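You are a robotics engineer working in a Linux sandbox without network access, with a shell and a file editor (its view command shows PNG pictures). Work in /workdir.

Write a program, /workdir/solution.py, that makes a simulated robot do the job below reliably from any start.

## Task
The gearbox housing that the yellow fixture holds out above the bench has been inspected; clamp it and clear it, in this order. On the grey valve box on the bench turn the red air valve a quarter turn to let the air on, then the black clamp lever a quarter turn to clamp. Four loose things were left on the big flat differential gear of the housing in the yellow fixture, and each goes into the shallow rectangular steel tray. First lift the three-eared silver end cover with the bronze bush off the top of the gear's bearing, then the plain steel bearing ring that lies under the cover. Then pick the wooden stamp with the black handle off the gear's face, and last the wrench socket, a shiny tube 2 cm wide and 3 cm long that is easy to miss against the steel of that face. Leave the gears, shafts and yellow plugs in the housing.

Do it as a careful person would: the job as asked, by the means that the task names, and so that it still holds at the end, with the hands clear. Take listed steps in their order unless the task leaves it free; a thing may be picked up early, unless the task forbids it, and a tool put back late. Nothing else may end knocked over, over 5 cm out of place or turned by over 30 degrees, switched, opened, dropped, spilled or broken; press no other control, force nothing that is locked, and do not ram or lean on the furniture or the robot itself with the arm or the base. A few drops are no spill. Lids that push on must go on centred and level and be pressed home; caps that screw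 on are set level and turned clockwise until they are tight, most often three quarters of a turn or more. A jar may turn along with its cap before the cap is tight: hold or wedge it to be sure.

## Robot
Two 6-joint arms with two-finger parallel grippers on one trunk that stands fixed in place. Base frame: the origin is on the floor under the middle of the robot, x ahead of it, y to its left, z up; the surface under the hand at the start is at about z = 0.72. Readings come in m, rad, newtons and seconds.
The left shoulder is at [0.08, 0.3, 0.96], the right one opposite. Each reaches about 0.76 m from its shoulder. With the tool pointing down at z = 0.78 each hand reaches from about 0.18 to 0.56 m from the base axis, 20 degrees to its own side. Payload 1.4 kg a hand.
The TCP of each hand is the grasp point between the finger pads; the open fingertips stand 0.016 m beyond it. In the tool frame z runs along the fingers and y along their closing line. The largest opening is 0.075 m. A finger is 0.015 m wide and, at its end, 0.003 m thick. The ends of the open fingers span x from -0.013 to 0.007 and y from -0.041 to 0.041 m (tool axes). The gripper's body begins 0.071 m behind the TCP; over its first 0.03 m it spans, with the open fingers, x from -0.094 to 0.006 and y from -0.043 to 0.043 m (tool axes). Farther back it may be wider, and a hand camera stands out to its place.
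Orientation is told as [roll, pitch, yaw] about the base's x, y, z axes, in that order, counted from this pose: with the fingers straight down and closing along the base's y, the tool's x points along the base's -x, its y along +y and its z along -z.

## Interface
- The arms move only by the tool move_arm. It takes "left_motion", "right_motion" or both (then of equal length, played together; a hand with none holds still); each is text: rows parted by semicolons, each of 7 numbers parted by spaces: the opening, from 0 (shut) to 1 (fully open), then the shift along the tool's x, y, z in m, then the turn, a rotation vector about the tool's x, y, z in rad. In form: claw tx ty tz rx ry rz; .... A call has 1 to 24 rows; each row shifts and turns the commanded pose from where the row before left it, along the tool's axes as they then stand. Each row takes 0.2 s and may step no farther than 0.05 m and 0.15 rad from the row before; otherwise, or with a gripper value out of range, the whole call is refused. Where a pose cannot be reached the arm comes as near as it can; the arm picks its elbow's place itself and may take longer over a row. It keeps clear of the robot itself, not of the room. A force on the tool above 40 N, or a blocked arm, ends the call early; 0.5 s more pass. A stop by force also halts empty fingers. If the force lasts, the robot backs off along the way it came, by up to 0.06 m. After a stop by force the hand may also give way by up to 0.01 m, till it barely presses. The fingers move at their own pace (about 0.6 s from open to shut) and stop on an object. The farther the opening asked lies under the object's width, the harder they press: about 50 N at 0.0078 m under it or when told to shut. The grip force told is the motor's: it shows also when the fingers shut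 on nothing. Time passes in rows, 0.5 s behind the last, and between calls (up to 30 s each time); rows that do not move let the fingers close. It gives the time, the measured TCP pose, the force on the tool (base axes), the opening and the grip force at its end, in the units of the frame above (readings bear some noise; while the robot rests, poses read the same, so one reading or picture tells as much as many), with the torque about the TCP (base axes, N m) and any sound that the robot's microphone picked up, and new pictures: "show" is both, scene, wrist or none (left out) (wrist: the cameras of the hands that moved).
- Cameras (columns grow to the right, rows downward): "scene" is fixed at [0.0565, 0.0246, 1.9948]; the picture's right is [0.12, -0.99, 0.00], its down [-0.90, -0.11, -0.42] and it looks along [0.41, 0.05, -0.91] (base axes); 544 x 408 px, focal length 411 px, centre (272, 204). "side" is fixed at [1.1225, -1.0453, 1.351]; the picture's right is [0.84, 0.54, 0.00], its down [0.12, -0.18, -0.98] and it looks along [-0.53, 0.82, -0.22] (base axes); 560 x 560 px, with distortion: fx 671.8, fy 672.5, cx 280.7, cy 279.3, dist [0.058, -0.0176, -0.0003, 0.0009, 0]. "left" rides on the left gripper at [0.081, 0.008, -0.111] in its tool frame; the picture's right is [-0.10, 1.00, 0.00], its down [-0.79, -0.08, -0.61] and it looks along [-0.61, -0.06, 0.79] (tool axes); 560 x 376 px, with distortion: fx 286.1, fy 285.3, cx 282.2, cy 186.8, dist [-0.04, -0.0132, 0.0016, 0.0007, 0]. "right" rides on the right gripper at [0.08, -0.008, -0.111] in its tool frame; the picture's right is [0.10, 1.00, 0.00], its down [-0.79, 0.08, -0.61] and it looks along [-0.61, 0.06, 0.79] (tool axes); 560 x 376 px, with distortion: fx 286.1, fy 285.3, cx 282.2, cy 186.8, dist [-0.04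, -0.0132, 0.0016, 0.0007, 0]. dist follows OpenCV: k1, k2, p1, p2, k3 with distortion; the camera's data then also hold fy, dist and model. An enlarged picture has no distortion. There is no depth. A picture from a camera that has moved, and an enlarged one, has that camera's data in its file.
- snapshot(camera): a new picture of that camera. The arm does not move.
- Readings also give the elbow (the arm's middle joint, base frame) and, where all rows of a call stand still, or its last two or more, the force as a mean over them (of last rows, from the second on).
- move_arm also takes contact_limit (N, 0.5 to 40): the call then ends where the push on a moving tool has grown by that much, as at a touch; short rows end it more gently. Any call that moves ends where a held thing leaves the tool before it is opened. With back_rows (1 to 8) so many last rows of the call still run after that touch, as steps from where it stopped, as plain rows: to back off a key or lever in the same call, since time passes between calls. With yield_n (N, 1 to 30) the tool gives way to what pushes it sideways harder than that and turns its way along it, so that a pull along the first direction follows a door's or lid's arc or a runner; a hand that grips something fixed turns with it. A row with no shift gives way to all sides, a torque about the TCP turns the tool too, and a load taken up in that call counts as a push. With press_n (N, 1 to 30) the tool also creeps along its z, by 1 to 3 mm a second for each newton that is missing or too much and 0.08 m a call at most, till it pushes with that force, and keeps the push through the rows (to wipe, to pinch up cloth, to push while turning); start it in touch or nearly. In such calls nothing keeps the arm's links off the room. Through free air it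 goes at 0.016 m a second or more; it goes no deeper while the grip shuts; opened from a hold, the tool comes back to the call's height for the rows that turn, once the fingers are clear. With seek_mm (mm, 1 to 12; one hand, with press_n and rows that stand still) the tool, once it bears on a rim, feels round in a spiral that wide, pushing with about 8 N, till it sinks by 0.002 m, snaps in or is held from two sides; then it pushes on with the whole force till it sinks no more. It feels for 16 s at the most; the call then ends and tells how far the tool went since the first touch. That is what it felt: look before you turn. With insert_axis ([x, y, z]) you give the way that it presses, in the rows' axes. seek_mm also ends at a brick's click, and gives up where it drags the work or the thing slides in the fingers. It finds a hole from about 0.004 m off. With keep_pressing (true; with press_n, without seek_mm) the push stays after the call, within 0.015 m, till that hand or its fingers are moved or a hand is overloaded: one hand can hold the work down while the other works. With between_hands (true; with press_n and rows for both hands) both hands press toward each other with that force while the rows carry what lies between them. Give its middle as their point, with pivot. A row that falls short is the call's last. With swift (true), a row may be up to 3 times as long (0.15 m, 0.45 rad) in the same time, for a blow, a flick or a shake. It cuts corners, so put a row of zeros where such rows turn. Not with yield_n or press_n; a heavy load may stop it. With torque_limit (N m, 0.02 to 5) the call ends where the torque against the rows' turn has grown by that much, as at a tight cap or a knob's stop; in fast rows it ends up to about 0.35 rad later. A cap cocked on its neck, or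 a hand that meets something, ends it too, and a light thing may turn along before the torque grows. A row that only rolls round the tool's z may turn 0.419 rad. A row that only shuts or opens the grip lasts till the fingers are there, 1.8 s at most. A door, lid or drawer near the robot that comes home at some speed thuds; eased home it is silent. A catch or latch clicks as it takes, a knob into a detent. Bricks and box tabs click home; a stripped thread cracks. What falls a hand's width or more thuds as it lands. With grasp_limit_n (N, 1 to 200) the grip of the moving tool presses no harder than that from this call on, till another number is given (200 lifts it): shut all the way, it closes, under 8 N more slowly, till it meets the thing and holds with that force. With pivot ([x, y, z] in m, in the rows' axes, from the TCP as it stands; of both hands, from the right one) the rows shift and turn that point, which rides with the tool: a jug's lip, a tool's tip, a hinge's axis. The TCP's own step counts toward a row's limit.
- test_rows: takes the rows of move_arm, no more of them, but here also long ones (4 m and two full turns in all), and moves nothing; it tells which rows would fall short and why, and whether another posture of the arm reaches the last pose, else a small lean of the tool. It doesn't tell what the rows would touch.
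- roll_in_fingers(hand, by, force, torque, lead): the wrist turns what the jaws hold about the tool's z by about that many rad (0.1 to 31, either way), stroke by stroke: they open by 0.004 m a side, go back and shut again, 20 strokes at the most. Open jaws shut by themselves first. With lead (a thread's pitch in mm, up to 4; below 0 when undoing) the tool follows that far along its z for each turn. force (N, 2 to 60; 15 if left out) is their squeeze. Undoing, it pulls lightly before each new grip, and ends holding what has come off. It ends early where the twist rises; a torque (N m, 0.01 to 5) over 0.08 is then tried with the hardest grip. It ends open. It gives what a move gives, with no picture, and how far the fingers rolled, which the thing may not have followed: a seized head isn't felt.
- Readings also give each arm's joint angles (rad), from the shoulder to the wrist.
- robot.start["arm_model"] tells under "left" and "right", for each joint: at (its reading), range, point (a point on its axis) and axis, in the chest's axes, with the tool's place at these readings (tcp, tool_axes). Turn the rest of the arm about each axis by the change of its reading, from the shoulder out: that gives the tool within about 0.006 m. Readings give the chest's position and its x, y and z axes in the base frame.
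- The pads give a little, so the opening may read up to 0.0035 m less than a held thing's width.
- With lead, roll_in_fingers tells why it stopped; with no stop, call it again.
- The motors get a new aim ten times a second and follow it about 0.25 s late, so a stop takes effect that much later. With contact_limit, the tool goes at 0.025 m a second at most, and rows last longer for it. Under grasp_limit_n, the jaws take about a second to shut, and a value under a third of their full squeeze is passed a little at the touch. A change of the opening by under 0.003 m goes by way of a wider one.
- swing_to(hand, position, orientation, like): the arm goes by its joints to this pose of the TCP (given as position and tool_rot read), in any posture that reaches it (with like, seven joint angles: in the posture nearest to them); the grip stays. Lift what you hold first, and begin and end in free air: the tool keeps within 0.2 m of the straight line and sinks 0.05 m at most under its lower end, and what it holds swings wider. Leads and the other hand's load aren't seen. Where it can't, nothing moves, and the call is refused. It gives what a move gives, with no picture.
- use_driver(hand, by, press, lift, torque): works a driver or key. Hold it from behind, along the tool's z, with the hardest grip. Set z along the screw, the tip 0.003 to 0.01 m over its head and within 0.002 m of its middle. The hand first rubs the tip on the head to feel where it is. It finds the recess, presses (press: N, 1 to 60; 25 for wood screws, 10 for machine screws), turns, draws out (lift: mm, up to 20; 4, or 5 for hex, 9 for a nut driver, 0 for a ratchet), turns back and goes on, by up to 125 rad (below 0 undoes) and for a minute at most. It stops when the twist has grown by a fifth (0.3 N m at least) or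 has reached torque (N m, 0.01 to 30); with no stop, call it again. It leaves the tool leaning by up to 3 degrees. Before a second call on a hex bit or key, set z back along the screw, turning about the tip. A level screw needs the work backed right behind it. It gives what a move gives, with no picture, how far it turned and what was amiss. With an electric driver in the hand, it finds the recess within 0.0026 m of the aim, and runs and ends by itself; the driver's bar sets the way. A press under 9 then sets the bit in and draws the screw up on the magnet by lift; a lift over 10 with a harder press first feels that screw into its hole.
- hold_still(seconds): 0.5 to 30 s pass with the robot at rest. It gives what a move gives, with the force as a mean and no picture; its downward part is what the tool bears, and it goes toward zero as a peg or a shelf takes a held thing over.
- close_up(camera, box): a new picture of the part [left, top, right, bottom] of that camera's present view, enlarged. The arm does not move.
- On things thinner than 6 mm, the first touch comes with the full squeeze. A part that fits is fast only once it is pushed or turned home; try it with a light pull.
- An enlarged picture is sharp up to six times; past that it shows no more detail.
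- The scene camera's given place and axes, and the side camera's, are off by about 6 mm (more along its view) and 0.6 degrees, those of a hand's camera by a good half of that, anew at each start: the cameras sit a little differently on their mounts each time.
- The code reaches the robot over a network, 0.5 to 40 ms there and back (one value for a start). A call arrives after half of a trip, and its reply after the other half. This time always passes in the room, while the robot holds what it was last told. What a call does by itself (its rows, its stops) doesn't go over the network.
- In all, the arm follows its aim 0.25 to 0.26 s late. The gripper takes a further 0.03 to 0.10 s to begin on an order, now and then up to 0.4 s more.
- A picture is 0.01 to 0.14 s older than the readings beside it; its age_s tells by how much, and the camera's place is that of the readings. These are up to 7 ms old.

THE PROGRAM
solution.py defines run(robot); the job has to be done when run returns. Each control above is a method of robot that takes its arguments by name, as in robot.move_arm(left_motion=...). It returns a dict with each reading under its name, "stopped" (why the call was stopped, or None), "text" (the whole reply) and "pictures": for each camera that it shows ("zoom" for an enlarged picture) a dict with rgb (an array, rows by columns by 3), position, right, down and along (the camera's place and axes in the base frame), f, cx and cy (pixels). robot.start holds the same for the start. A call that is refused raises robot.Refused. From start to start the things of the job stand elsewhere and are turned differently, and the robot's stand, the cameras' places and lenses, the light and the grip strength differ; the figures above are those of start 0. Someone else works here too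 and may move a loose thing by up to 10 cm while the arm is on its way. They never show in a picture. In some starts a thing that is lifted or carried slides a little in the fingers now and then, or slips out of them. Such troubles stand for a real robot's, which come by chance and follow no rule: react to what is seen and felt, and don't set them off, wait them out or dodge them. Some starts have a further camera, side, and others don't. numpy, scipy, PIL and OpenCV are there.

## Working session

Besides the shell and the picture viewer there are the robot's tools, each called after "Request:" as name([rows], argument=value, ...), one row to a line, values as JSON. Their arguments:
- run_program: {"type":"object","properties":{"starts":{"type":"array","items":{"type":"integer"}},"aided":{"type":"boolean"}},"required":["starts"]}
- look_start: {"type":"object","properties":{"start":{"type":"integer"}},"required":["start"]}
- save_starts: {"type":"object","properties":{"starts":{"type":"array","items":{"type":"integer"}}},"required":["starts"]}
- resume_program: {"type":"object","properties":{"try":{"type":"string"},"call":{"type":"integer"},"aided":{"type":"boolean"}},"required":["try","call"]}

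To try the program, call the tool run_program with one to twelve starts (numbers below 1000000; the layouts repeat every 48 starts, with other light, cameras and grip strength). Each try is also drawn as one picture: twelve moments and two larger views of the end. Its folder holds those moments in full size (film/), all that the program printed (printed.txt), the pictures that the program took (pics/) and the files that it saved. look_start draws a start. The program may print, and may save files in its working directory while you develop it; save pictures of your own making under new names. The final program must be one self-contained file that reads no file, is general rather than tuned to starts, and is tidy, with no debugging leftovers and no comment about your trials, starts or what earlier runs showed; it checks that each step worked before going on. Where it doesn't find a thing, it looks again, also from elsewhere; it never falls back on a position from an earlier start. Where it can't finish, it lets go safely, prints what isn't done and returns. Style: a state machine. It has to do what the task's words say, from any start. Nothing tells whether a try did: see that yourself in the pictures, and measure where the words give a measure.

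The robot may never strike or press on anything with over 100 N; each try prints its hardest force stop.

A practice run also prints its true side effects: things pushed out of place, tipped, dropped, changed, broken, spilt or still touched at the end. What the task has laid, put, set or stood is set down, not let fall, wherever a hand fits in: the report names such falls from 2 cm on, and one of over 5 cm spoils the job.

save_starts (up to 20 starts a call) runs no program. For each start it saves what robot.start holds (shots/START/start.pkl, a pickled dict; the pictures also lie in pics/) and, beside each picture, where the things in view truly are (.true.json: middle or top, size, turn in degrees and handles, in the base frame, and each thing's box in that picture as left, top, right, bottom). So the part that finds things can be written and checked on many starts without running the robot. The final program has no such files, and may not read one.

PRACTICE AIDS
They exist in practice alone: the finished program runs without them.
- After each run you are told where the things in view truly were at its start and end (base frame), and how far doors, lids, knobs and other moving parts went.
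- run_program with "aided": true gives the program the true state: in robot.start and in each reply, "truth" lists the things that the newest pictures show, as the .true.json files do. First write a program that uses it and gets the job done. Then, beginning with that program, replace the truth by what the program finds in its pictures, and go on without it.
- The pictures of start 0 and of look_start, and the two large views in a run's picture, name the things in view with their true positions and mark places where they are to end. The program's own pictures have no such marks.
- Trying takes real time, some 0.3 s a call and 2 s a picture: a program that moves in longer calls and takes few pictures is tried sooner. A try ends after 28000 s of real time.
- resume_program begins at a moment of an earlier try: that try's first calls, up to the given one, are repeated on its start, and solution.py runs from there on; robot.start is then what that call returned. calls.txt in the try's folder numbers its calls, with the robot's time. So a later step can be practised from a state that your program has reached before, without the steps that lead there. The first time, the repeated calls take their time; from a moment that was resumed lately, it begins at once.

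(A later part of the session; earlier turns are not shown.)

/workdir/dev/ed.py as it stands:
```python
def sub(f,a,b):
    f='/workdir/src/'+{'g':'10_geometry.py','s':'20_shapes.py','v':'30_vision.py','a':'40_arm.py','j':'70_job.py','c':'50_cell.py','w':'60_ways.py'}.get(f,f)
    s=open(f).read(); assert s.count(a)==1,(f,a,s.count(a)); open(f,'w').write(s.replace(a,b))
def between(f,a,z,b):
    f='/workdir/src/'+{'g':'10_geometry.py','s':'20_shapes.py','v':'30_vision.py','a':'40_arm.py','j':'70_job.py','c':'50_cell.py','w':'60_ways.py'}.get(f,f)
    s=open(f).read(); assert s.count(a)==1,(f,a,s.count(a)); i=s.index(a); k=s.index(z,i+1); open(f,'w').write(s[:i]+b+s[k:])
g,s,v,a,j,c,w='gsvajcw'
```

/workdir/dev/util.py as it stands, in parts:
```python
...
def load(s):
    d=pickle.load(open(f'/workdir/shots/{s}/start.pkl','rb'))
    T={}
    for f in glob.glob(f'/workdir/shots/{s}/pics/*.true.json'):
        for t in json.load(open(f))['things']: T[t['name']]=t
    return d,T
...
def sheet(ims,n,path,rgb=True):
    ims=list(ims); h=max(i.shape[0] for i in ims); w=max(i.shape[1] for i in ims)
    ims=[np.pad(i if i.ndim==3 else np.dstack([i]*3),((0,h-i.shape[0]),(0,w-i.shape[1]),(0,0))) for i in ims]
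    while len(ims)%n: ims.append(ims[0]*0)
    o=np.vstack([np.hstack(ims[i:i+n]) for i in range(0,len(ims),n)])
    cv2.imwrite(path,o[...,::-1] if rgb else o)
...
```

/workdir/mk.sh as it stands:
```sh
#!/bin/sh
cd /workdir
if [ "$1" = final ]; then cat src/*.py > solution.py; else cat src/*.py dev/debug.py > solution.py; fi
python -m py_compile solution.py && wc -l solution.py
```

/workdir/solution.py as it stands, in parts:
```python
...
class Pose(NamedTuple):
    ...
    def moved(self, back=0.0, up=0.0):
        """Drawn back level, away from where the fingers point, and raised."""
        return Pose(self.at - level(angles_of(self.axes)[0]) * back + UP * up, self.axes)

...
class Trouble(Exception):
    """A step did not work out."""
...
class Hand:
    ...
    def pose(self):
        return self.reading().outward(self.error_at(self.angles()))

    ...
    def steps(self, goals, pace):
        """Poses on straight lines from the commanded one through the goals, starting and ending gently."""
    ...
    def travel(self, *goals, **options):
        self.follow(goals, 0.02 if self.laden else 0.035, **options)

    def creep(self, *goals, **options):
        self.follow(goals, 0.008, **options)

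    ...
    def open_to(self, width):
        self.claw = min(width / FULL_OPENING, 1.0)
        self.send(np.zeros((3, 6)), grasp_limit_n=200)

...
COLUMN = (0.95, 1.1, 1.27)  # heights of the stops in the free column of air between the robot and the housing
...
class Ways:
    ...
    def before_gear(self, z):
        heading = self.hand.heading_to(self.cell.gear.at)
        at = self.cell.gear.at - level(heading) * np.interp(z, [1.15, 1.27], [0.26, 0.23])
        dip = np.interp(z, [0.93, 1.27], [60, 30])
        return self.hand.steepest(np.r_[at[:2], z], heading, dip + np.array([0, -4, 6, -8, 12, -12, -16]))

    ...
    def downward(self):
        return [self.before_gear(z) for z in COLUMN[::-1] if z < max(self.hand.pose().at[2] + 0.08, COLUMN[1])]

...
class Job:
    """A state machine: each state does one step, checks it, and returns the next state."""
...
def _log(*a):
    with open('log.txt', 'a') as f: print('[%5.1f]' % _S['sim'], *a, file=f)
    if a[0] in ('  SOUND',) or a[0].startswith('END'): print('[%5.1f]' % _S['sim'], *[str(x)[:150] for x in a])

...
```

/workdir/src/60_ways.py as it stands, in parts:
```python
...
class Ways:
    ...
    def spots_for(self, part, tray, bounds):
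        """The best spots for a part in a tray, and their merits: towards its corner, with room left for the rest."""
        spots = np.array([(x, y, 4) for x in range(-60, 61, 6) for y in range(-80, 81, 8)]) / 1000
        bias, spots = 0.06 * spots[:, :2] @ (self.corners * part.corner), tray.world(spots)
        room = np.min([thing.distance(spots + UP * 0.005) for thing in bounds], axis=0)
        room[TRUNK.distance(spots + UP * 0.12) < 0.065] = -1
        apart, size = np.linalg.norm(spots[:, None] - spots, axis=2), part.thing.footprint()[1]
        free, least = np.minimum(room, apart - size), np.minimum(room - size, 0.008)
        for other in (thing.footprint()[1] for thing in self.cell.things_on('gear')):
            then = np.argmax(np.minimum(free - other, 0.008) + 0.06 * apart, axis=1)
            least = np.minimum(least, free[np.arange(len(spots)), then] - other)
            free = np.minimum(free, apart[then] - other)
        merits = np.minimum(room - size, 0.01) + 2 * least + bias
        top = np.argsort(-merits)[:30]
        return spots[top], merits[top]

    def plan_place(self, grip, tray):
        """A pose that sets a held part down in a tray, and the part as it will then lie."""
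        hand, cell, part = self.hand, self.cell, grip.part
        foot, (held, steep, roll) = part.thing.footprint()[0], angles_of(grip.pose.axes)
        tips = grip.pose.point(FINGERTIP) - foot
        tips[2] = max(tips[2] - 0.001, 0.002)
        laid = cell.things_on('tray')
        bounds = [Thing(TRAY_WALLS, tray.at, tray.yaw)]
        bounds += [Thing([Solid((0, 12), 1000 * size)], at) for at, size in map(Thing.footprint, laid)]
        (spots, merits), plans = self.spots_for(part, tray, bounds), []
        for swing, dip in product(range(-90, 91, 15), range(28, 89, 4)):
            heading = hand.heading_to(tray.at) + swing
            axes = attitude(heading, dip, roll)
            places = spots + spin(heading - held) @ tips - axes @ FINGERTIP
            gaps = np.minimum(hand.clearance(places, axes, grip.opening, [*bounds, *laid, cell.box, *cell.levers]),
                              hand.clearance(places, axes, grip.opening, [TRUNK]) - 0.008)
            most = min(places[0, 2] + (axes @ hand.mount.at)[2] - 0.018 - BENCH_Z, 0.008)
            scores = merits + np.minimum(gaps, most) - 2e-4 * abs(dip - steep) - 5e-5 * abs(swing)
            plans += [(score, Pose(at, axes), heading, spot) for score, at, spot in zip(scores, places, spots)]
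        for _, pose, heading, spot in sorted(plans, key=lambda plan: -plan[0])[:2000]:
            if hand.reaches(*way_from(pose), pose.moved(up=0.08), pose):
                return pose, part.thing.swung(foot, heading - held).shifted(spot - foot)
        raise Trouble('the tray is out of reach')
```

View /tmp/v/a.png

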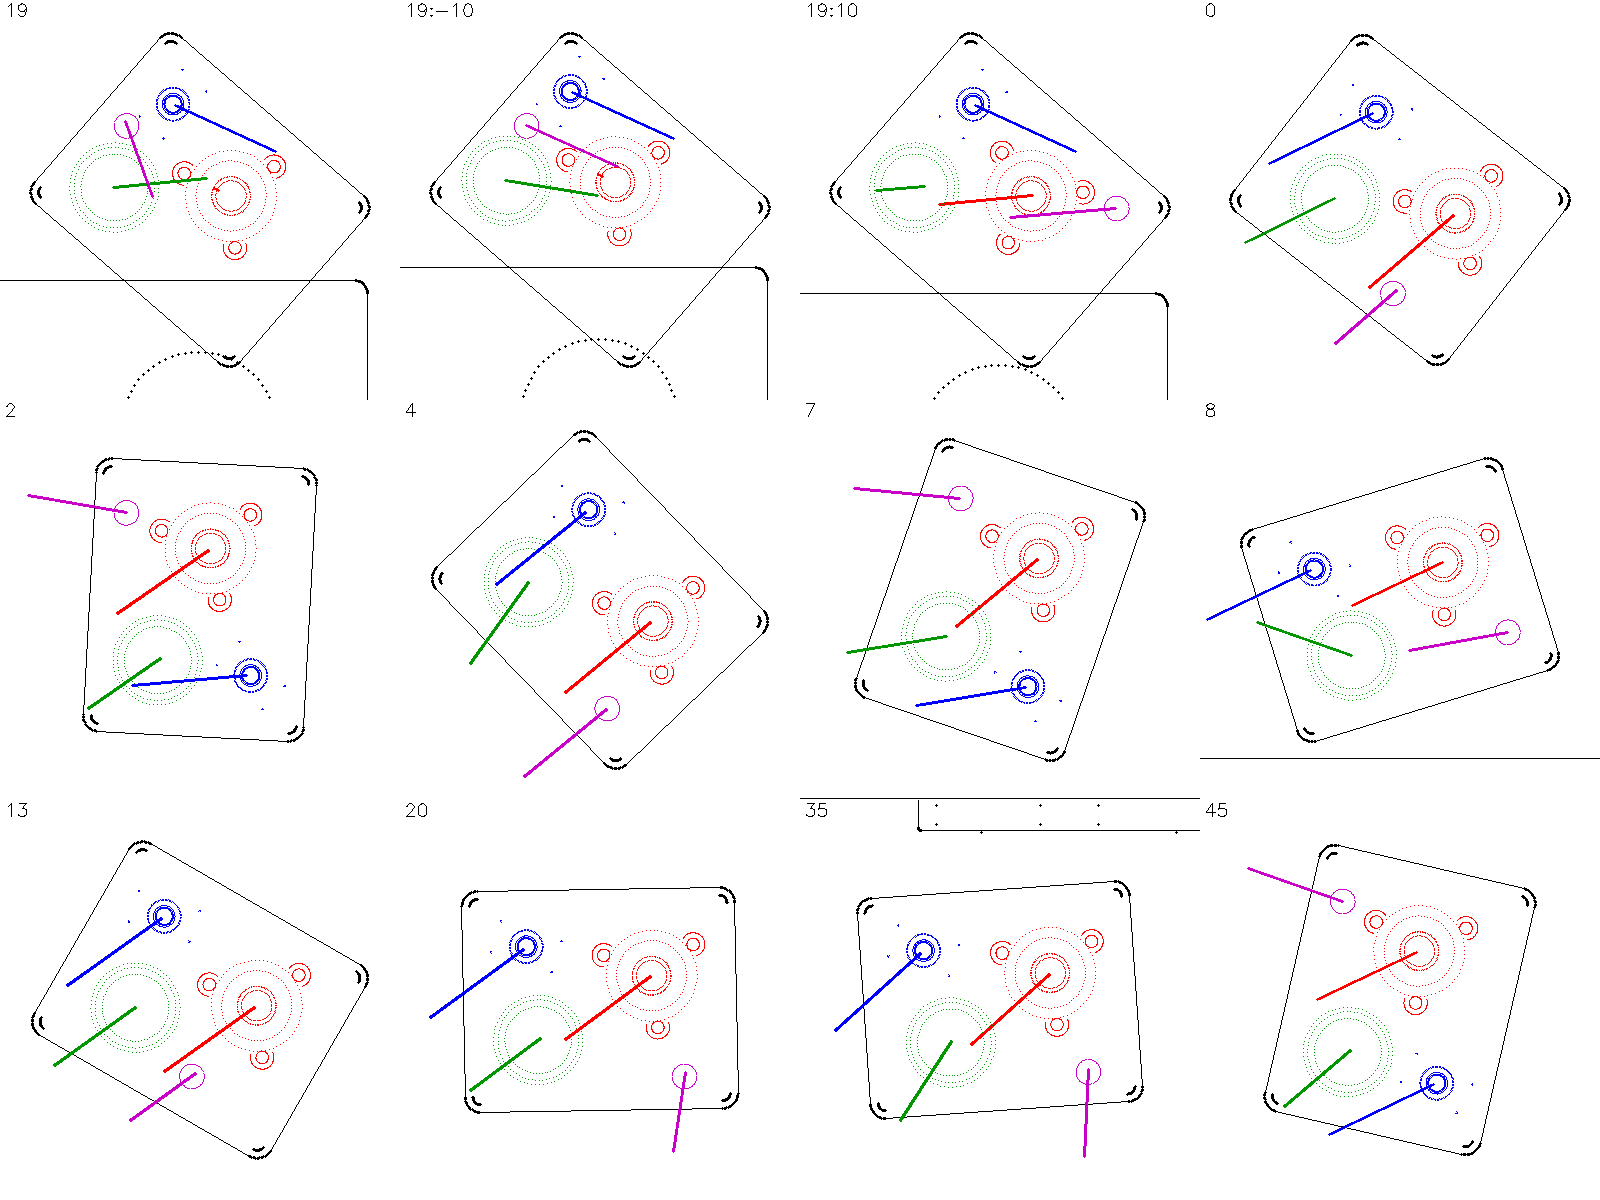

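```bash
cd /workdir/dev; export PYTHONPATH=.:$PYTHONPATH; python - <<'EOF'
from ed import *
sub(w,"""            scores = merits + np.minimum(gaps, most) - 2e-4 * abs(dip - steep) - 5e-5 * abs(swing)
""","""            tilt = abs(dip - steep)
            scores = merits + np.minimum(gaps, most) - max(2e-4 * tilt, 2e-3 * (tilt - 36)) - 5e-5 * abs(swing)
""")
sub(w,"top = np.argsort(-merits)[:30]","top = np.argsort(-merits)[:40]")
EOF
(OMP_NUM_THREADS=1 python p3.py /tmp/a.pk 19 19:-10 19:10 19:-5 &  OMP_NUM_THREADS=1 python p3.py /tmp/b.pk 19:5 19:15 8 28; wait); python -c "
import pickle; from util import sheet
sheet(pickle.load(open('/tmp/a.pk','rb'))+pickle.load(open('/tmp/b.pk','rb')),4,'/tmp/v/a.png')"
```

```text
19:5 ( 18,-16) h-90 d48 gap  8 room 24 | (-36, 56) h+90 d44 gap  2 room  9 | ( 42, 64) h+60 d32 gap 13 room 12 | ( 60,-72) h-90 d36 gap -4 room 10 11s
19 ( 18, 40) h-75 d40 gap 18 room 10 | ( 42,-40) h-90 d40 gap -3 room  3 | (-48, 72) h+90 d40 gap 17 room  3 | ( 60, 80) h-75 d32 gap -3 room 10 11s
19:15 ( 18,-16) h-90 d44 gap 18 room 24 | (-36, 56) h+90 d44 gap  2 room  9 | ( 42, 64) h-60 d32 gap 16 room  7 | ( 54,-72) h-90 d36 gap -2 room 10 11s
19:-10 (-12, 40) h+90 d52 gap 11 room 22 | ( 42,-24) h-90 d40 gap -3 room  3 | ( 54, 72) h+60 d28 gap 10 room -0 | ( 60, 24) h-75 d32 gap -3 room  7 10s
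8 (-18, 40) h +0 d40 gap 11 room 11 | ( 30,-48) h-45 d40 gap  7 room 15 | (-42,-56) h +0 d28 gap 21 room 12 | ( 48, 72) h-15 d40 gap  5 room 18 9s
19:10 ( 18,-16) h-90 d44 gap 13 room 24 | (-36, 56) h+90 d44 gap  2 room  9 | ( 42, 64) h+60 d32 gap 13 room 12 | ( 54,-72) h-90 d36 gap -2 room 10 10s
28 ( 18,-40) h +0 d36 gap 10 room 21 | (-30, 48) h +0 d48 gap  7 room 15 | ( 42, 56) h +0 d28 gap 22 room 16 | (-48,-72) h-45 d40 gap  5 room 17 9s
19:-5 ( 18, 40) h+75 d40 gap 14 room 12 | ( 48,-40) h-90 d36 gap -4 room -3 | (-48, 72) h+90 d40 gap 12 room  3 | ( 60, 80) h-75 d32 gap -3 room 10 9s
```

```bash
cd /workdir; cat > dev/hook.py <<'EOF'


# ================================================================ drop test
_rng = np.random.default_rng(int(_time.time() * 1000) % 100000)
_dropped = set()
_survey = Job.survey
def _sv(self):
    _survey(self); self.turned = 2
    return self.leave_levers
_sv.__name__ = 'survey'; Job.survey = _sv
_lift = Job.lift
def _lf(self):
    part = self.grip.part
    if self.hand.site != 'gear' or part.name in _dropped or _rng.random() < 0.25: return _lift(self)
    _dropped.add(part.name)
    hand, start = self.hand, self.hand.pose()
    hand.laden, part.place = True, 'astray'
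    for _ in range(3):
        if hand.pose().at[2] < start.at[2] + 0.012:
            hand.creep(start.moved(0.007, 0.022), lead=0.045)
    way = [start.moved(0.06, 0.05), start.moved(0.11, 0.07), self.ways.before_gear(COLUMN[-1])] + self.ways.downward()[1:]
    poses = hand.steps(way, 0.02); k = int(_rng.uniform(0.0, 1.0) * len(poses))
    hand.travel(*poses[:k + 1])
    _log('DROP', part.name, hand.pose().at * 1000); print('DROP', part.name, np.round(hand.pose().at * 1000))
    hand.open_to(part.opening); hand.claw = 0
    raise Trouble('dropped')
_lf.__name__ = 'lift'; Job.lift = _lf
EOF
./mk.sh; cat dev/hook.py >> solution.py
```

```text
1677 solution.py
```

Request:
run_program(starts=[10,11,13,14,17,36], aided=true)

```text
start 10: the program ran to its end; ended at 567 s after 309 calls; force stops 1, the hardest at 40 N; side effects: bearing cup on the floor; picture: runs/042_start10/film.png
truly, at the start (base frame, m): red air valve middle [0.58, -0.146, 0.794], turned to 0.0 degrees (shut 0.0, open 90.0); black clamp lever middle [0.596, -0.255, 0.794], turned to 90.0 degrees (shut 0.0, open 90.0); bearing end cover middle [0.63, 0.246, 1.227], turned -90.0 degrees; steel drip tray middle [0.394, -0.217, 0.732], turned 16.0 degrees; bearing outer ring middle [0.627, 0.249, 1.209], turned -90.0 degrees; inspection stamp middle [0.558, 0.208, 1.195], turned -59.0 degrees; socket middle [0.565, 0.29, 1.175], turned -90.0 degrees; taper roller bearing middle [0.56, 0.31, 0.735], turned -90.0 degrees; taper roller bearing middle [0.56, 0.23, 0.735], turned -60.0 degrees; taper roller bearing middle [0.56, 0.15, 0.735], turned -30.0 degrees; blue parts tray middle [0.61, 0.19, 0.729], turned -90.0 degrees; plugs drawer middle [0.386, -0.07, 0.597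], slid to 0.0 (shut 0.0, open 0.36); taper roller bearing middle [0.56, 0.07, 0.735], turned 0.0 degrees; bolts drawer middle [0.386, -0.57, 0.597], slid to 0.0 (shut 0.0, open 0.36); differential gear middle [0.627, 0.249, 1.111], turned -39.0 degrees; gauge plunger middle [0.64, -0.63, 0.801], slid to -0.0 (shut 0.0, open 0.037)
truly, at the end (base frame, m): red air valve middle [0.58, -0.146, 0.794], turned to 0.0 degrees (shut 0.0, open 90.0); black clamp lever middle [0.596, -0.255, 0.794], turned to 90.0 degrees (shut 0.0, open 90.0); bearing end cover middle [0.472, 0.262, 0.73], turned -78.0 degrees; steel drip tray middle [0.393, -0.215, 0.732], turned 16.0 degrees; bearing outer ring middle [0.991, 1.52, 0.008], turned -44.0 degrees; inspection stamp middle [0.414, -0.151, 0.758], turned -103.0 degrees; socket middle [0.372, -0.293, 0.738], turned -132.0 degrees; bronze bush middle [0.472, 0.262, 0.741], slid to 0.0 (shut 0.0, open 0.011); taper roller bearing middle [0.583, 0.23, 0.735], turned -64.0 degrees; taper roller bearing middle [0.589, 0.31, 0.735], turned -94.0 degrees; differential gear middle [0.627, 0.249, 1.111], turned -39.0 degrees; taper roller bearing middle [0.577, 0.151, 0.735], turned -35.0 degrees; blue parts tray middle [0.63, 0.186, 0.729], turned -95.0 degrees; taper roller bearing middle [0.57, 0.071, 0.735], turned -5.0 degrees; short-pinion output shaft middle [0.682, 0.135, 1.082], turned -22.0 degrees; gearbox housing middle [0.706, 0.218, 1.061], turned -39.0 degrees
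truly, parts that move: red air valve turns from 0 (shut) to 90 (open) degrees: 0 at the start, 0 to 0 on the way, 0 at the end; black clamp lever turns from 0 (shut) to 90 (open) degrees: 90 at the start, 90 to 90 on the way, 90 at the end; plugs drawer slides from 0 (shut) to 360 (open) mm: 0 at the start, 0 to 0 on the way, 0 at the end; bolts drawer slides from 0 (shut) to 360 (open) mm: 0 at the start, 0 to 0 on the way, 0 at the end; gauge plunger slides from 0 (shut) to 37 (open) mm: -0 at the start, -0 to -0 on the way, -0 at the end; gauge lifting lever turns from 0 (shut) to 60 (open) degrees: -0 at the start, -0 to -0 on the way, -0 at the end; bronze bush slides from 0 (shut) to 11 (open) mm: 0 at the start, 0 to 0 on the way, 0 at the end; yellow clamp jaw slides from -3 (shut) to 40 (open) mm: 0.7 at the start, 0.7 to 0.7 on the way, 0.7 at the end
Setback: the left arm stopped in row 24 (left hand): the held thing left the tool; the commanded pose is now the measured one.
Setback: there is no room to take up the end cover.
Setback: there is no room to take up the end cover.
Setback: there is no room to take up the end cover.
Setback: there is no room to take up the end cover.
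DROP bearing ring [ 575.  315. 1256.]
Setback: dropped.
Setback: the fingers did not get the bearing ring.
Setback: the fingers did not get the bearing ring.
Setback: the left arm stopped in row 4 (left hand): the force on the tool passed its limit at 40 N (the readings are from after the stop); the commanded pose is now the measured one.
Setback: the fingers did not get the bearing ring.
Not done: the end cover, the bearing ring.
[567.1] END real 829

start 11: the program ran to its end; ended at 1457 s after 299 calls; force stops 0; side effects: socket was dropped, not set down; bearing cup was dropped, not set down; end cover was dropped, not set down; picture: runs/042_start11/film.png
truly, at the start (base frame, m): red air valve middle [0.58, -0.096, 0.794], turned to 0.0 degrees (shut 0.0, open 90.0); black clamp lever middle [0.596, -0.205, 0.794], turned to 90.0 degrees (shut 0.0, open 90.0); bearing end cover middle [0.63, 0.296, 1.227], turned -90.0 degrees; steel drip tray middle [0.361, -0.131, 0.732], turned 41.0 degrees; bearing outer ring middle [0.627, 0.299, 1.209], turned -90.0 degrees; inspection stamp middle [0.558, 0.258, 1.195], turned -59.0 degrees; socket middle [0.565, 0.34, 1.175], turned -90.0 degrees; taper roller bearing middle [0.56, 0.28, 0.735], turned -60.0 degrees; taper roller bearing middle [0.56, 0.36, 0.735], turned -90.0 degrees; taper roller bearing middle [0.56, 0.2, 0.735], turned -30.0 degrees; taper roller bearing middle [0.56, 0.12, 0.735], turned 0.0 degrees; blue parts tray middle [0.61, 0.24, 0.729], turned -90.0 degrees; bolts drawer middle [0.386, -0.52, 0.597], slid to 0.0 (shut 0.0, open 0.36); gauge power key middle [0.628, -0.58, 0.855], slid to -0.0 (shut 0.0, open 0.002); gauge plunger middle [0.64, -0.58,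 0.801], slid to -0.0 (shut 0.0, open 0.037); differential gear middle [0.627, 0.299, 1.111], turned -39.0 degrees
truly, at the end (base frame, m): red air valve middle [0.58, -0.096, 0.794], turned to 0.0 degrees (shut 0.0, open 90.0); black clamp lever middle [0.596, -0.205, 0.794], turned to 90.0 degrees (shut 0.0, open 90.0); bearing end cover middle [-0.045, 0.841, 0.645], turned -54.0 degrees; steel drip tray middle [0.361, -0.131, 0.732], turned 41.0 degrees; bearing outer ring middle [0.337, -0.085, 0.732], turned -144.0 degrees; inspection stamp middle [0.334, -0.153, 0.758], turned -110.0 degrees; socket middle [0.356, 0.283, 0.73], turned -49.0 degrees; taper roller bearing middle [0.56, 0.28, 0.735], turned -60.0 degrees; taper roller bearing middle [0.56, 0.36, 0.735], turned -90.0 degrees; differential gear middle [0.627, 0.299, 1.111], turned -39.0 degrees; taper roller bearing middle [0.56, 0.2, 0.735], turned -30.0 degrees; blue parts tray middle [0.61, 0.24, 0.729], turned -90.0 degrees; taper roller bearing middle [0.56, 0.12, 0.735], turned 0.0 degrees; short-pinion output shaft middle [0.682, 0.185, 1.082], turned -22.0 degrees; gauge power key middle [0.628, -0.58, 0.855], slid to -0.0 (shut 0.0, open 0.002); bolts drawer middle [0.386, -0.52, 0.597], slid to 0.0 (shut 0.0, open 0.36)
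truly, parts that move: red air valve turns from 0 (shut) to 90 (open) degrees: 0 at the start, 0 to 0 on the way, 0 at the end; black clamp lever turns from 0 (shut) to 90 (open) degrees: 90 at the start, 90 to 90 on the way, 90 at the end; bolts drawer slides from 0 (shut) to 360 (open) mm: 0 at the start, 0 to 0 on the way, 0 at the end; gauge power key slides from 0 (shut) to 2 (open) mm: -0 at the start, -0 to -0 on the way, -0 at the end; gauge plunger slides from 0 (shut) to 37 (open) mm: -0 at the start, -0 to -0 on the way, -0 at the end; gauge lifting lever turns from 0 (shut) to 60 (open) degrees: -0 at the start, -0 to -0 on the way, -0 at the end; bronze bush slides from 0 (shut) to 11 (open) mm: 0 at the start, 0 to 0 on the way, -0 at the end; yellow clamp jaw slides from -3 (shut) to 40 (open) mm: 0.7 at the start, 0.7 to 0.7 on the way, 0.7 at the end
DROP end cover [ 373.  296. 1192.]
Setback: dropped.
Setback: there is no room to take up the end cover.
Setback: there is no room to take up the end cover.
Setback: there is no room to take up the end cover.
Setback: there is no room to take up the end cover.
DROP bearing ring [ 391.  297. 1258.]
Setback: dropped.
DROP socket [ 387.  296. 1209.]
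Setback: dropped.
Setback: the left hand cannot get over that part of the bench.
Setback: the left hand cannot get over that part of the bench.
Setback: the left hand cannot get over that part of the bench.
Setback: the left hand cannot get over that part of the bench.
Not done: the end cover, the socket.
[1456.5] END real 2319

start 13: the program ran to its end; ended at 441 s after 223 calls; force stops 0; side effects: stamp on the floor; bearing cup was dropped, not set down; stamp was dropped, not set down; picture: runs/042_start13/film.png
truly, at the start (base frame, m): red air valve middle [0.58, -0.096, 0.794], turned to 0.0 degrees (shut 0.0, open 90.0); black clamp lever middle [0.596, -0.205, 0.794], turned to 90.0 degrees (shut 0.0, open 90.0); bearing end cover middle [0.63, 0.296, 1.227], turned -90.0 degrees; steel drip tray middle [0.349, 0.079, 0.732], turned 150.0 degrees; bearing outer ring middle [0.627, 0.299, 1.209], turned -90.0 degrees; inspection stamp middle [0.558, 0.258, 1.195], turned -59.0 degrees; socket middle [0.565, 0.34, 1.175], turned -90.0 degrees; taper roller bearing middle [0.56, 0.28, 0.735], turned -60.0 degrees; taper roller bearing middle [0.56, 0.36, 0.735], turned -90.0 degrees; taper roller bearing middle [0.56, 0.2, 0.735], turned -30.0 degrees; taper roller bearing middle [0.56, 0.12, 0.735], turned 0.0 degrees; blue parts tray middle [0.61, 0.24, 0.729], turned -90.0 degrees; bolts drawer middle [0.386, -0.52, 0.597], slid to 0.0 (shut 0.0, open 0.36); gauge power key middle [0.628, -0.58, 0.855], slid to -0.0 (shut 0.0, open 0.002); gauge plunger middle [0.64, -0.58, 0.801], slid to -0.0 (shut 0.0, open 0.037); differential gear middle [0.627, 0.299, 1.111], turned -39.0 degrees
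truly, at the end (base frame, m): red air valve middle [0.58, -0.096, 0.794], turned to 0.0 degrees (shut 0.0, open 90.0); black clamp lever middle [0.596, -0.205, 0.794], turned to 90.0 degrees (shut 0.0, open 90.0); bearing end cover middle [0.35, 0.027, 0.734], turned -147.0 degrees; steel drip tray middle [0.349, 0.079, 0.732], turned 150.0 degrees; bearing outer ring middle [0.34, 0.121, 0.732], turned 166.0 degrees; inspection stamp middle [0.094, 0.416, 0.02], turned 40.0 degrees; socket middle [0.271, 0.048, 0.734], turned -155.0 degrees; taper roller bearing middle [0.56, 0.28, 0.735], turned -60.0 degrees; taper roller bearing middle [0.56, 0.36, 0.735], turned -90.0 degrees; taper roller bearing middle [0.56, 0.2, 0.735], turned -30.0 degrees; differential gear middle [0.627, 0.299, 1.111], turned -39.0 degrees; blue parts tray middle [0.61, 0.24, 0.729], turned -90.0 degrees; taper roller bearing middle [0.56, 0.12, 0.735], turned 0.0 degrees; bronze bush middle [0.35, 0.027, 0.745], slid to 0.0 (shut 0.0, open 0.011); short-pinion output shaft middle [0.682, 0.185, 1.082], turned -22.0 degrees; gearbox housing middle [0.706, 0.268, 1.061], turned -39.0 degrees
truly, parts that move: red air valve turns from 0 (shut) to 90 (open) degrees: 0 at the start, 0 to 0 on the way, 0 at the end; black clamp lever turns from 0 (shut) to 90 (open) degrees: 90 at the start, 90 to 90 on the way, 90 at the end; bolts drawer slides from 0 (shut) to 360 (open) mm: 0 at the start, 0 to 0 on the way, 0 at the end; gauge power key slides from 0 (shut) to 2 (open) mm: -0 at the start, -0 to -0 on the way, -0 at the end; gauge plunger slides from 0 (shut) to 37 (open) mm: -0 at the start, -0 to -0 on the way, -0 at the end; gauge lifting lever turns from 0 (shut) to 60 (open) degrees: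 -0 at the start, -0 to -0 on the way, -0 at the end; bronze bush slides from 0 (shut) to 11 (open) mm: 0 at the start, 0 to 0 on the way, 0 at the end; yellow clamp jaw slides from -3 (shut) to 40 (open) mm: 0.7 at the start, 0.7 to 0.7 on the way, 0.7 at the end
DROP bearing ring [ 412.  296. 1255.]
Setback: dropped.
DROP stamp [ 384.  293. 1080.]
Setback: dropped.
Setback: the way is beyond the reach of the left arm.
Setback: the way is beyond the reach of the left arm.
All done.
[441.4] END real 758

start 14: the program ran to its end; ended at 279 s after 108 calls; force stops 0; side effects: end cover was dropped, not set down; picture: runs/042_start14/film.png
truly, at the start (base frame, m): red air valve middle [0.63, -0.146, 0.794], turned to 0.0 degrees (shut 0.0, open 90.0); black clamp lever middle [0.646, -0.255, 0.794], turned to 90.0 degrees (shut 0.0, open 90.0); bearing end cover middle [0.68, 0.246, 1.227], turned -90.0 degrees; steel drip tray middle [0.384, -0.053, 0.732], turned -93.0 degrees; bearing outer ring middle [0.677, 0.249, 1.209], turned -90.0 degrees; inspection stamp middle [0.608, 0.208, 1.195], turned -59.0 degrees; socket middle [0.615, 0.29, 1.175], turned -90.0 degrees; taper roller bearing middle [0.61, 0.31, 0.735], turned -90.0 degrees; taper roller bearing middle [0.61, 0.23, 0.735], turned -60.0 degrees; taper roller bearing middle [0.61, 0.15, 0.735], turned -30.0 degrees; blue parts tray middle [0.66, 0.19, 0.729], turned -90.0 degrees; taper roller bearing middle [0.61, 0.07, 0.735], turned 0.0 degrees; plugs drawer middle [0.436, -0.07, 0.597], slid to 0.0 (shut 0.0, open 0.36); differential gear middle [0.677, 0.249, 1.111], turned -39.0 degrees; bolts drawer middle [0.436, -0.57, 0.597], slid to 0.0 (shut 0.0, open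 0.36); short-pinion output shaft middle [0.732, 0.135, 1.082], turned -22.0 degrees
truly, at the end (base frame, m): red air valve middle [0.63, -0.146, 0.794], turned to 0.0 degrees (shut 0.0, open 90.0); black clamp lever middle [0.646, -0.255, 0.794], turned to 90.0 degrees (shut 0.0, open 90.0); bearing end cover middle [0.407, 0.292, 0.73], turned -97.0 degrees; steel drip tray middle [0.384, -0.053, 0.732], turned -93.0 degrees; bearing outer ring middle [0.677, 0.249, 1.209], turned -90.0 degrees; inspection stamp middle [0.608, 0.208, 1.195], turned -59.0 degrees; socket middle [0.615, 0.29, 1.175], turned -90.0 degrees; differential gear middle [0.677, 0.249, 1.111], turned -39.0 degrees; wide-gear output shaft middle [0.808, 0.261, 1.079], turned -5.0 degrees; short-pinion output shaft middle [0.732, 0.135, 1.082], turned -22.0 degrees; gearbox housing middle [0.756, 0.218, 1.061], turned -39.0 degrees; input shaft middle [0.836, 0.173, 1.125], turned 12.0 degrees; yellow dust plug middle [0.907, 0.227, 1.151], turned -66.0 degrees; yellow dust plug middle [0.793, 0.053, 1.151], turned -66.0 degrees; yellow dust plug middle [0.357, 0.674, 1.383], turned -90.0 degrees; input shaft middle [0.268, 0.66, 1.357], turned -16.0 degrees
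truly, parts that move: red air valve turns from 0 (shut) to 90 (open) degrees: 0 at the start, 0 to 0 on the way, 0 at the end; black clamp lever turns from 0 (shut) to 90 (open) degrees: 90 at the start, 90 to 90 on the way, 90 at the end; plugs drawer slides from 0 (shut) to 360 (open) mm: 0 at the start, 0 to 0 on the way, 0 at the end; bolts drawer slides from 0 (shut) to 360 (open) mm: 0 at the start, 0 to 0 on the way, 0 at the end; bronze bush slides from 0 (shut) to 11 (open) mm: 0 at the start, 0 to 0 on the way, -0 at the end; yellow clamp jaw slides from -3 (shut) to 40 (open) mm: 0.7 at the start, 0.7 to 0.7 on the way, 0.7 at the end
DROP end cover [ 428.  270. 1185.]
Setback: dropped.
Setback: the end cover is not where it was.
Setback: there is no room to take up the end cover.
Setback: there is no room to take up the end cover.
Setback: there is no room to take up the end cover.
Setback: the end cover is not where it was.
Setback: the end cover is not where it was.
Setback: the end cover is not where it was.
Not done: the end cover, the bearing ring, the stamp, the socket.
[277.5] END real 506

start 17: the program ran to its end; ended at 958 s after 443 calls; force stops 1, the hardest at 41 N; side effects: stamp on the floor; end cover was dropped, not set down; stamp was dropped, not set down; socket was dropped, not set down; picture: runs/042_start17/film.png
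truly, at the start (base frame, m): red air valve middle [0.58, -0.146, 0.794], turned to 0.0 degrees (shut 0.0, open 90.0); black clamp lever middle [0.596, -0.255, 0.794], turned to 90.0 degrees (shut 0.0, open 90.0); bearing end cover middle [0.63, 0.246, 1.227], turned -90.0 degrees; steel drip tray middle [0.334, -0.069, 0.732], turned 166.0 degrees; bearing outer ring middle [0.627, 0.249, 1.209], turned -90.0 degrees; inspection stamp middle [0.558, 0.208, 1.195], turned -59.0 degrees; socket middle [0.565, 0.29, 1.175], turned -90.0 degrees; taper roller bearing middle [0.56, 0.31, 0.735], turned -90.0 degrees; taper roller bearing middle [0.56, 0.23, 0.735], turned -60.0 degrees; taper roller bearing middle [0.56, 0.15, 0.735], turned -30.0 degrees; blue parts tray middle [0.61, 0.19, 0.729], turned -90.0 degrees; plugs drawer middle [0.386, -0.07, 0.597], slid to 0.0 (shut 0.0, open 0.36); taper roller bearing middle [0.56, 0.07, 0.735], turned 0.0 degrees; differential gear middle [0.627, 0.249, 1.111], turned -39.0 degrees; gauge plunger middle [0.64, -0.63, 0.801], slid to -0.0 (shut 0.0, open 0.037); gauge lifting lever middle [0.645, -0.674, 0.858], turned to -0.0 degrees (shut 0.0, open 60.0)
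truly, at the end (base frame, m): red air valve middle [0.58, -0.146, 0.794], turned to 0.0 degrees (shut 0.0, open 90.0); black clamp lever middle [0.596, -0.255, 0.794], turned to 90.0 degrees (shut 0.0, open 90.0); bearing end cover middle [0.456, 0.308, 0.73], turned -138.0 degrees; steel drip tray middle [0.334, -0.069, 0.732], turned 166.0 degrees; bearing outer ring middle [0.622, 0.269, 1.202], turned -98.0 degrees; inspection stamp middle [-1.03, -0.253, 0.013], turned -150.0 degrees; socket middle [0.494, 0.052, 0.73], turned 128.0 degrees; bronze bush middle [0.456, 0.308, 0.741], slid to 0.0 (shut 0.0, open 0.011); taper roller bearing middle [0.56, 0.31, 0.735], turned -90.0 degrees; taper roller bearing middle [0.56, 0.23, 0.735], turned -60.0 degrees; differential gear middle [0.627, 0.249, 1.111], turned -39.0 degrees; taper roller bearing middle [0.56, 0.15, 0.735], turned -30.0 degrees; blue parts tray middle [0.61, 0.19, 0.729], turned -90.0 degrees; taper roller bearing middle [0.56, 0.07, 0.735], turned 0.0 degrees; short-pinion output shaft middle [0.682, 0.135, 1.082], turned -22.0 degrees; bolts drawer middle [0.386, -0.57, 0.597], slid to 0.0 (shut 0.0, open 0.36)
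truly, parts that move: red air valve turns from 0 (shut) to 90 (open) degrees: 0 at the start, 0 to 0 on the way, 0 at the end; black clamp lever turns from 0 (shut) to 90 (open) degrees: 90 at the start, 90 to 90 on the way, 90 at the end; plugs drawer slides from 0 (shut) to 360 (open) mm: 0 at the start, 0 to 0 on the way, 0 at the end; gauge plunger slides from 0 (shut) to 37 (open) mm: -0 at the start, -0 to -0 on the way, -0 at the end; gauge lifting lever turns from 0 (shut) to 60 (open) degrees: -0 at the start, -0 to -0 on the way, -0 at the end; bronze bush slides from 0 (shut) to 11 (open) mm: 0 at the start, 0 to 0 on the way, 0 at the end; bolts drawer slides from 0 (shut) to 360 (open) mm: 0 at the start, 0 to 0 on the way, 0 at the end; yellow clamp jaw slides from -3 (shut) to 40 (open) mm: 0.7 at the start, 0.7 to 0.7 on the way, 0.7 at the end
DROP end cover [ 379.  269. 1207.]
Setback: dropped.
Setback: there is no room to take up the end cover.
Setback: there is no room to take up the end cover.
Setback: there is no room to take up the end cover.
Setback: there is no room to take up the end cover.
DROP bearing ring [ 616.  268. 1231.]
Setback: dropped.
Setback: the bearing ring is not where it was.
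Setback: the fingers did not get the bearing ring.
Setback: the fingers did not get the bearing ring.
Setback: the left arm stopped in row 5 (left hand): the force on the tool passed its limit at 41 N (the readings are from after the stop); the commanded pose is now the measured one.
DROP stamp [ 526.  216. 1244.]
Setback: dropped.
Setback: there is no room to take up the stamp.
Setback: the left hand cannot get over that part of the bench.
Setback: the left hand cannot get over that part of the bench.
Setback: the left hand cannot get over that part of the bench.
DROP socket [ 372.  272. 1077.]
Setback: dropped.
Setback: the fingers did not get the socket.
Setback: the fingers did not get the socket.
Setback: the fingers did not get the socket.
Setback: the fingers did not get the socket.
Setback: the fingers did not get the socket.
Not done: the end cover, the bearing ring, the stamp, the socket.
[958.5] END real 1418

start 36: the program ran to its end; ended at 787 s after 280 calls; force stops 0; side effects: end cover on the floor; stamp on the floor; bearing cup was dropped, not set down; stamp was dropped, not set down; socket was dropped, not set down; picture: runs/042_start36/film.png
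truly, at the start (base frame, m): red air valve middle [0.53, -0.146, 0.794], turned to 0.0 degrees (shut 0.0, open 90.0); black clamp lever middle [0.546, -0.255, 0.794], turned to 90.0 degrees (shut 0.0, open 90.0); bearing end cover middle [0.58, 0.246, 1.227], turned -90.0 degrees; steel drip tray middle [0.293, -0.127, 0.732], turned 11.0 degrees; bearing outer ring middle [0.577, 0.249, 1.209], turned -90.0 degrees; inspection stamp middle [0.508, 0.208, 1.195], turned -59.0 degrees; socket middle [0.515, 0.29, 1.175], turned -90.0 degrees; taper roller bearing middle [0.51, 0.31, 0.735], turned -90.0 degrees; taper roller bearing middle [0.51, 0.23, 0.735], turned -60.0 degrees; taper roller bearing middle [0.51, 0.15, 0.735], turned -30.0 degrees; blue parts tray middle [0.56, 0.19, 0.729], turned -90.0 degrees; taper roller bearing middle [0.51, 0.07, 0.735], turned 0.0 degrees; differential gear middle [0.577, 0.249, 1.111], turned -39.0 degrees; plugs drawer middle [0.336, -0.07, 0.597], slid to 0.0 (shut 0.0, open 0.36); gauge plunger middle [0.59, -0.63, 0.801], slid to -0.0 (shut 0.0, open 0.037); bolts drawer middle [0.336, -0.57, 0.597], slid to 0.0 (shut 0.0, open 0.36)
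truly, at the end (base frame, m): red air valve middle [0.53, -0.146, 0.794], turned to 0.0 degrees (shut 0.0, open 90.0); black clamp lever middle [0.546, -0.255, 0.794], turned to 90.0 degrees (shut 0.0, open 90.0); bearing end cover middle [-0.453, 1.173, 0.025], turned 16.0 degrees; steel drip tray middle [0.293, -0.127, 0.732], turned 11.0 degrees; bearing outer ring middle [0.295, -0.082, 0.732], turned -127.0 degrees; inspection stamp middle [-0.372, 0.358, 0.013], turned -60.0 degrees; socket middle [0.286, -0.198, 0.738], turned -125.0 degrees; taper roller bearing middle [0.51, 0.31, 0.735], turned -90.0 degrees; taper roller bearing middle [0.51, 0.23, 0.735], turned -60.0 degrees; differential gear middle [0.577, 0.249, 1.111], turned -39.0 degrees; taper roller bearing middle [0.51, 0.15, 0.735], turned -30.0 degrees; blue parts tray middle [0.56, 0.19, 0.729], turned -90.0 degrees; taper roller bearing middle [0.51, 0.07, 0.735], turned 0.0 degrees; short-pinion output shaft middle [0.632, 0.135, 1.082], turned -22.0 degrees; gauge lifting lever middle [0.595, -0.674, 0.858], turned to -0.0 degrees (shut 0.0, open 60.0); gauge plunger middle [0.59, -0.63, 0.801], slid to -0.0 (shut 0.0, open 0.037)
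truly, parts that move: red air valve turns from 0 (shut) to 90 (open) degrees: 0 at the start, 0 to 0 on the way, 0 at the end; black clamp lever turns from 0 (shut) to 90 (open) degrees: 90 at the start, 90 to 90 on the way, 90 at the end; plugs drawer slides from 0 (shut) to 360 (open) mm: 0 at the start, 0 to 0 on the way, 0 at the end; gauge plunger slides from 0 (shut) to 37 (open) mm: -0 at the start, -0 to -0 on the way, -0 at the end; bolts drawer slides from 0 (shut) to 360 (open) mm: 0 at the start, 0 to 0 on the way, 0 at the end; gauge lifting lever turns from 0 (shut) to 60 (open) degrees: -0 at the start, -0 to -0 on the way, -0 at the end; bronze bush slides from 0 (shut) to 11 (open) mm: 0 at the start, 0 to 0 on the way, 0 at the end; yellow clamp jaw slides from -3 (shut) to 40 (open) mm: 0.7 at the start, 0.7 to 0.7 on the way, 0.7 at the end
DROP end cover [ 520.  249. 1305.]
Setback: dropped.
DROP bearing ring [ 325.  272. 1154.]
Setback: dropped.
DROP stamp [ 346.  270. 1253.]
Setback: dropped.
Setback: there is no room to take up the stamp.
Setback: there is no room to take up the stamp.
Setback: the stamp is not where it was.
Setback: there is no room to take up the stamp.
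DROP socket [ 446.  296. 1239.]
Setback: dropped.
Not done: the end cover, the stamp.
[786.9] END real 1350
```

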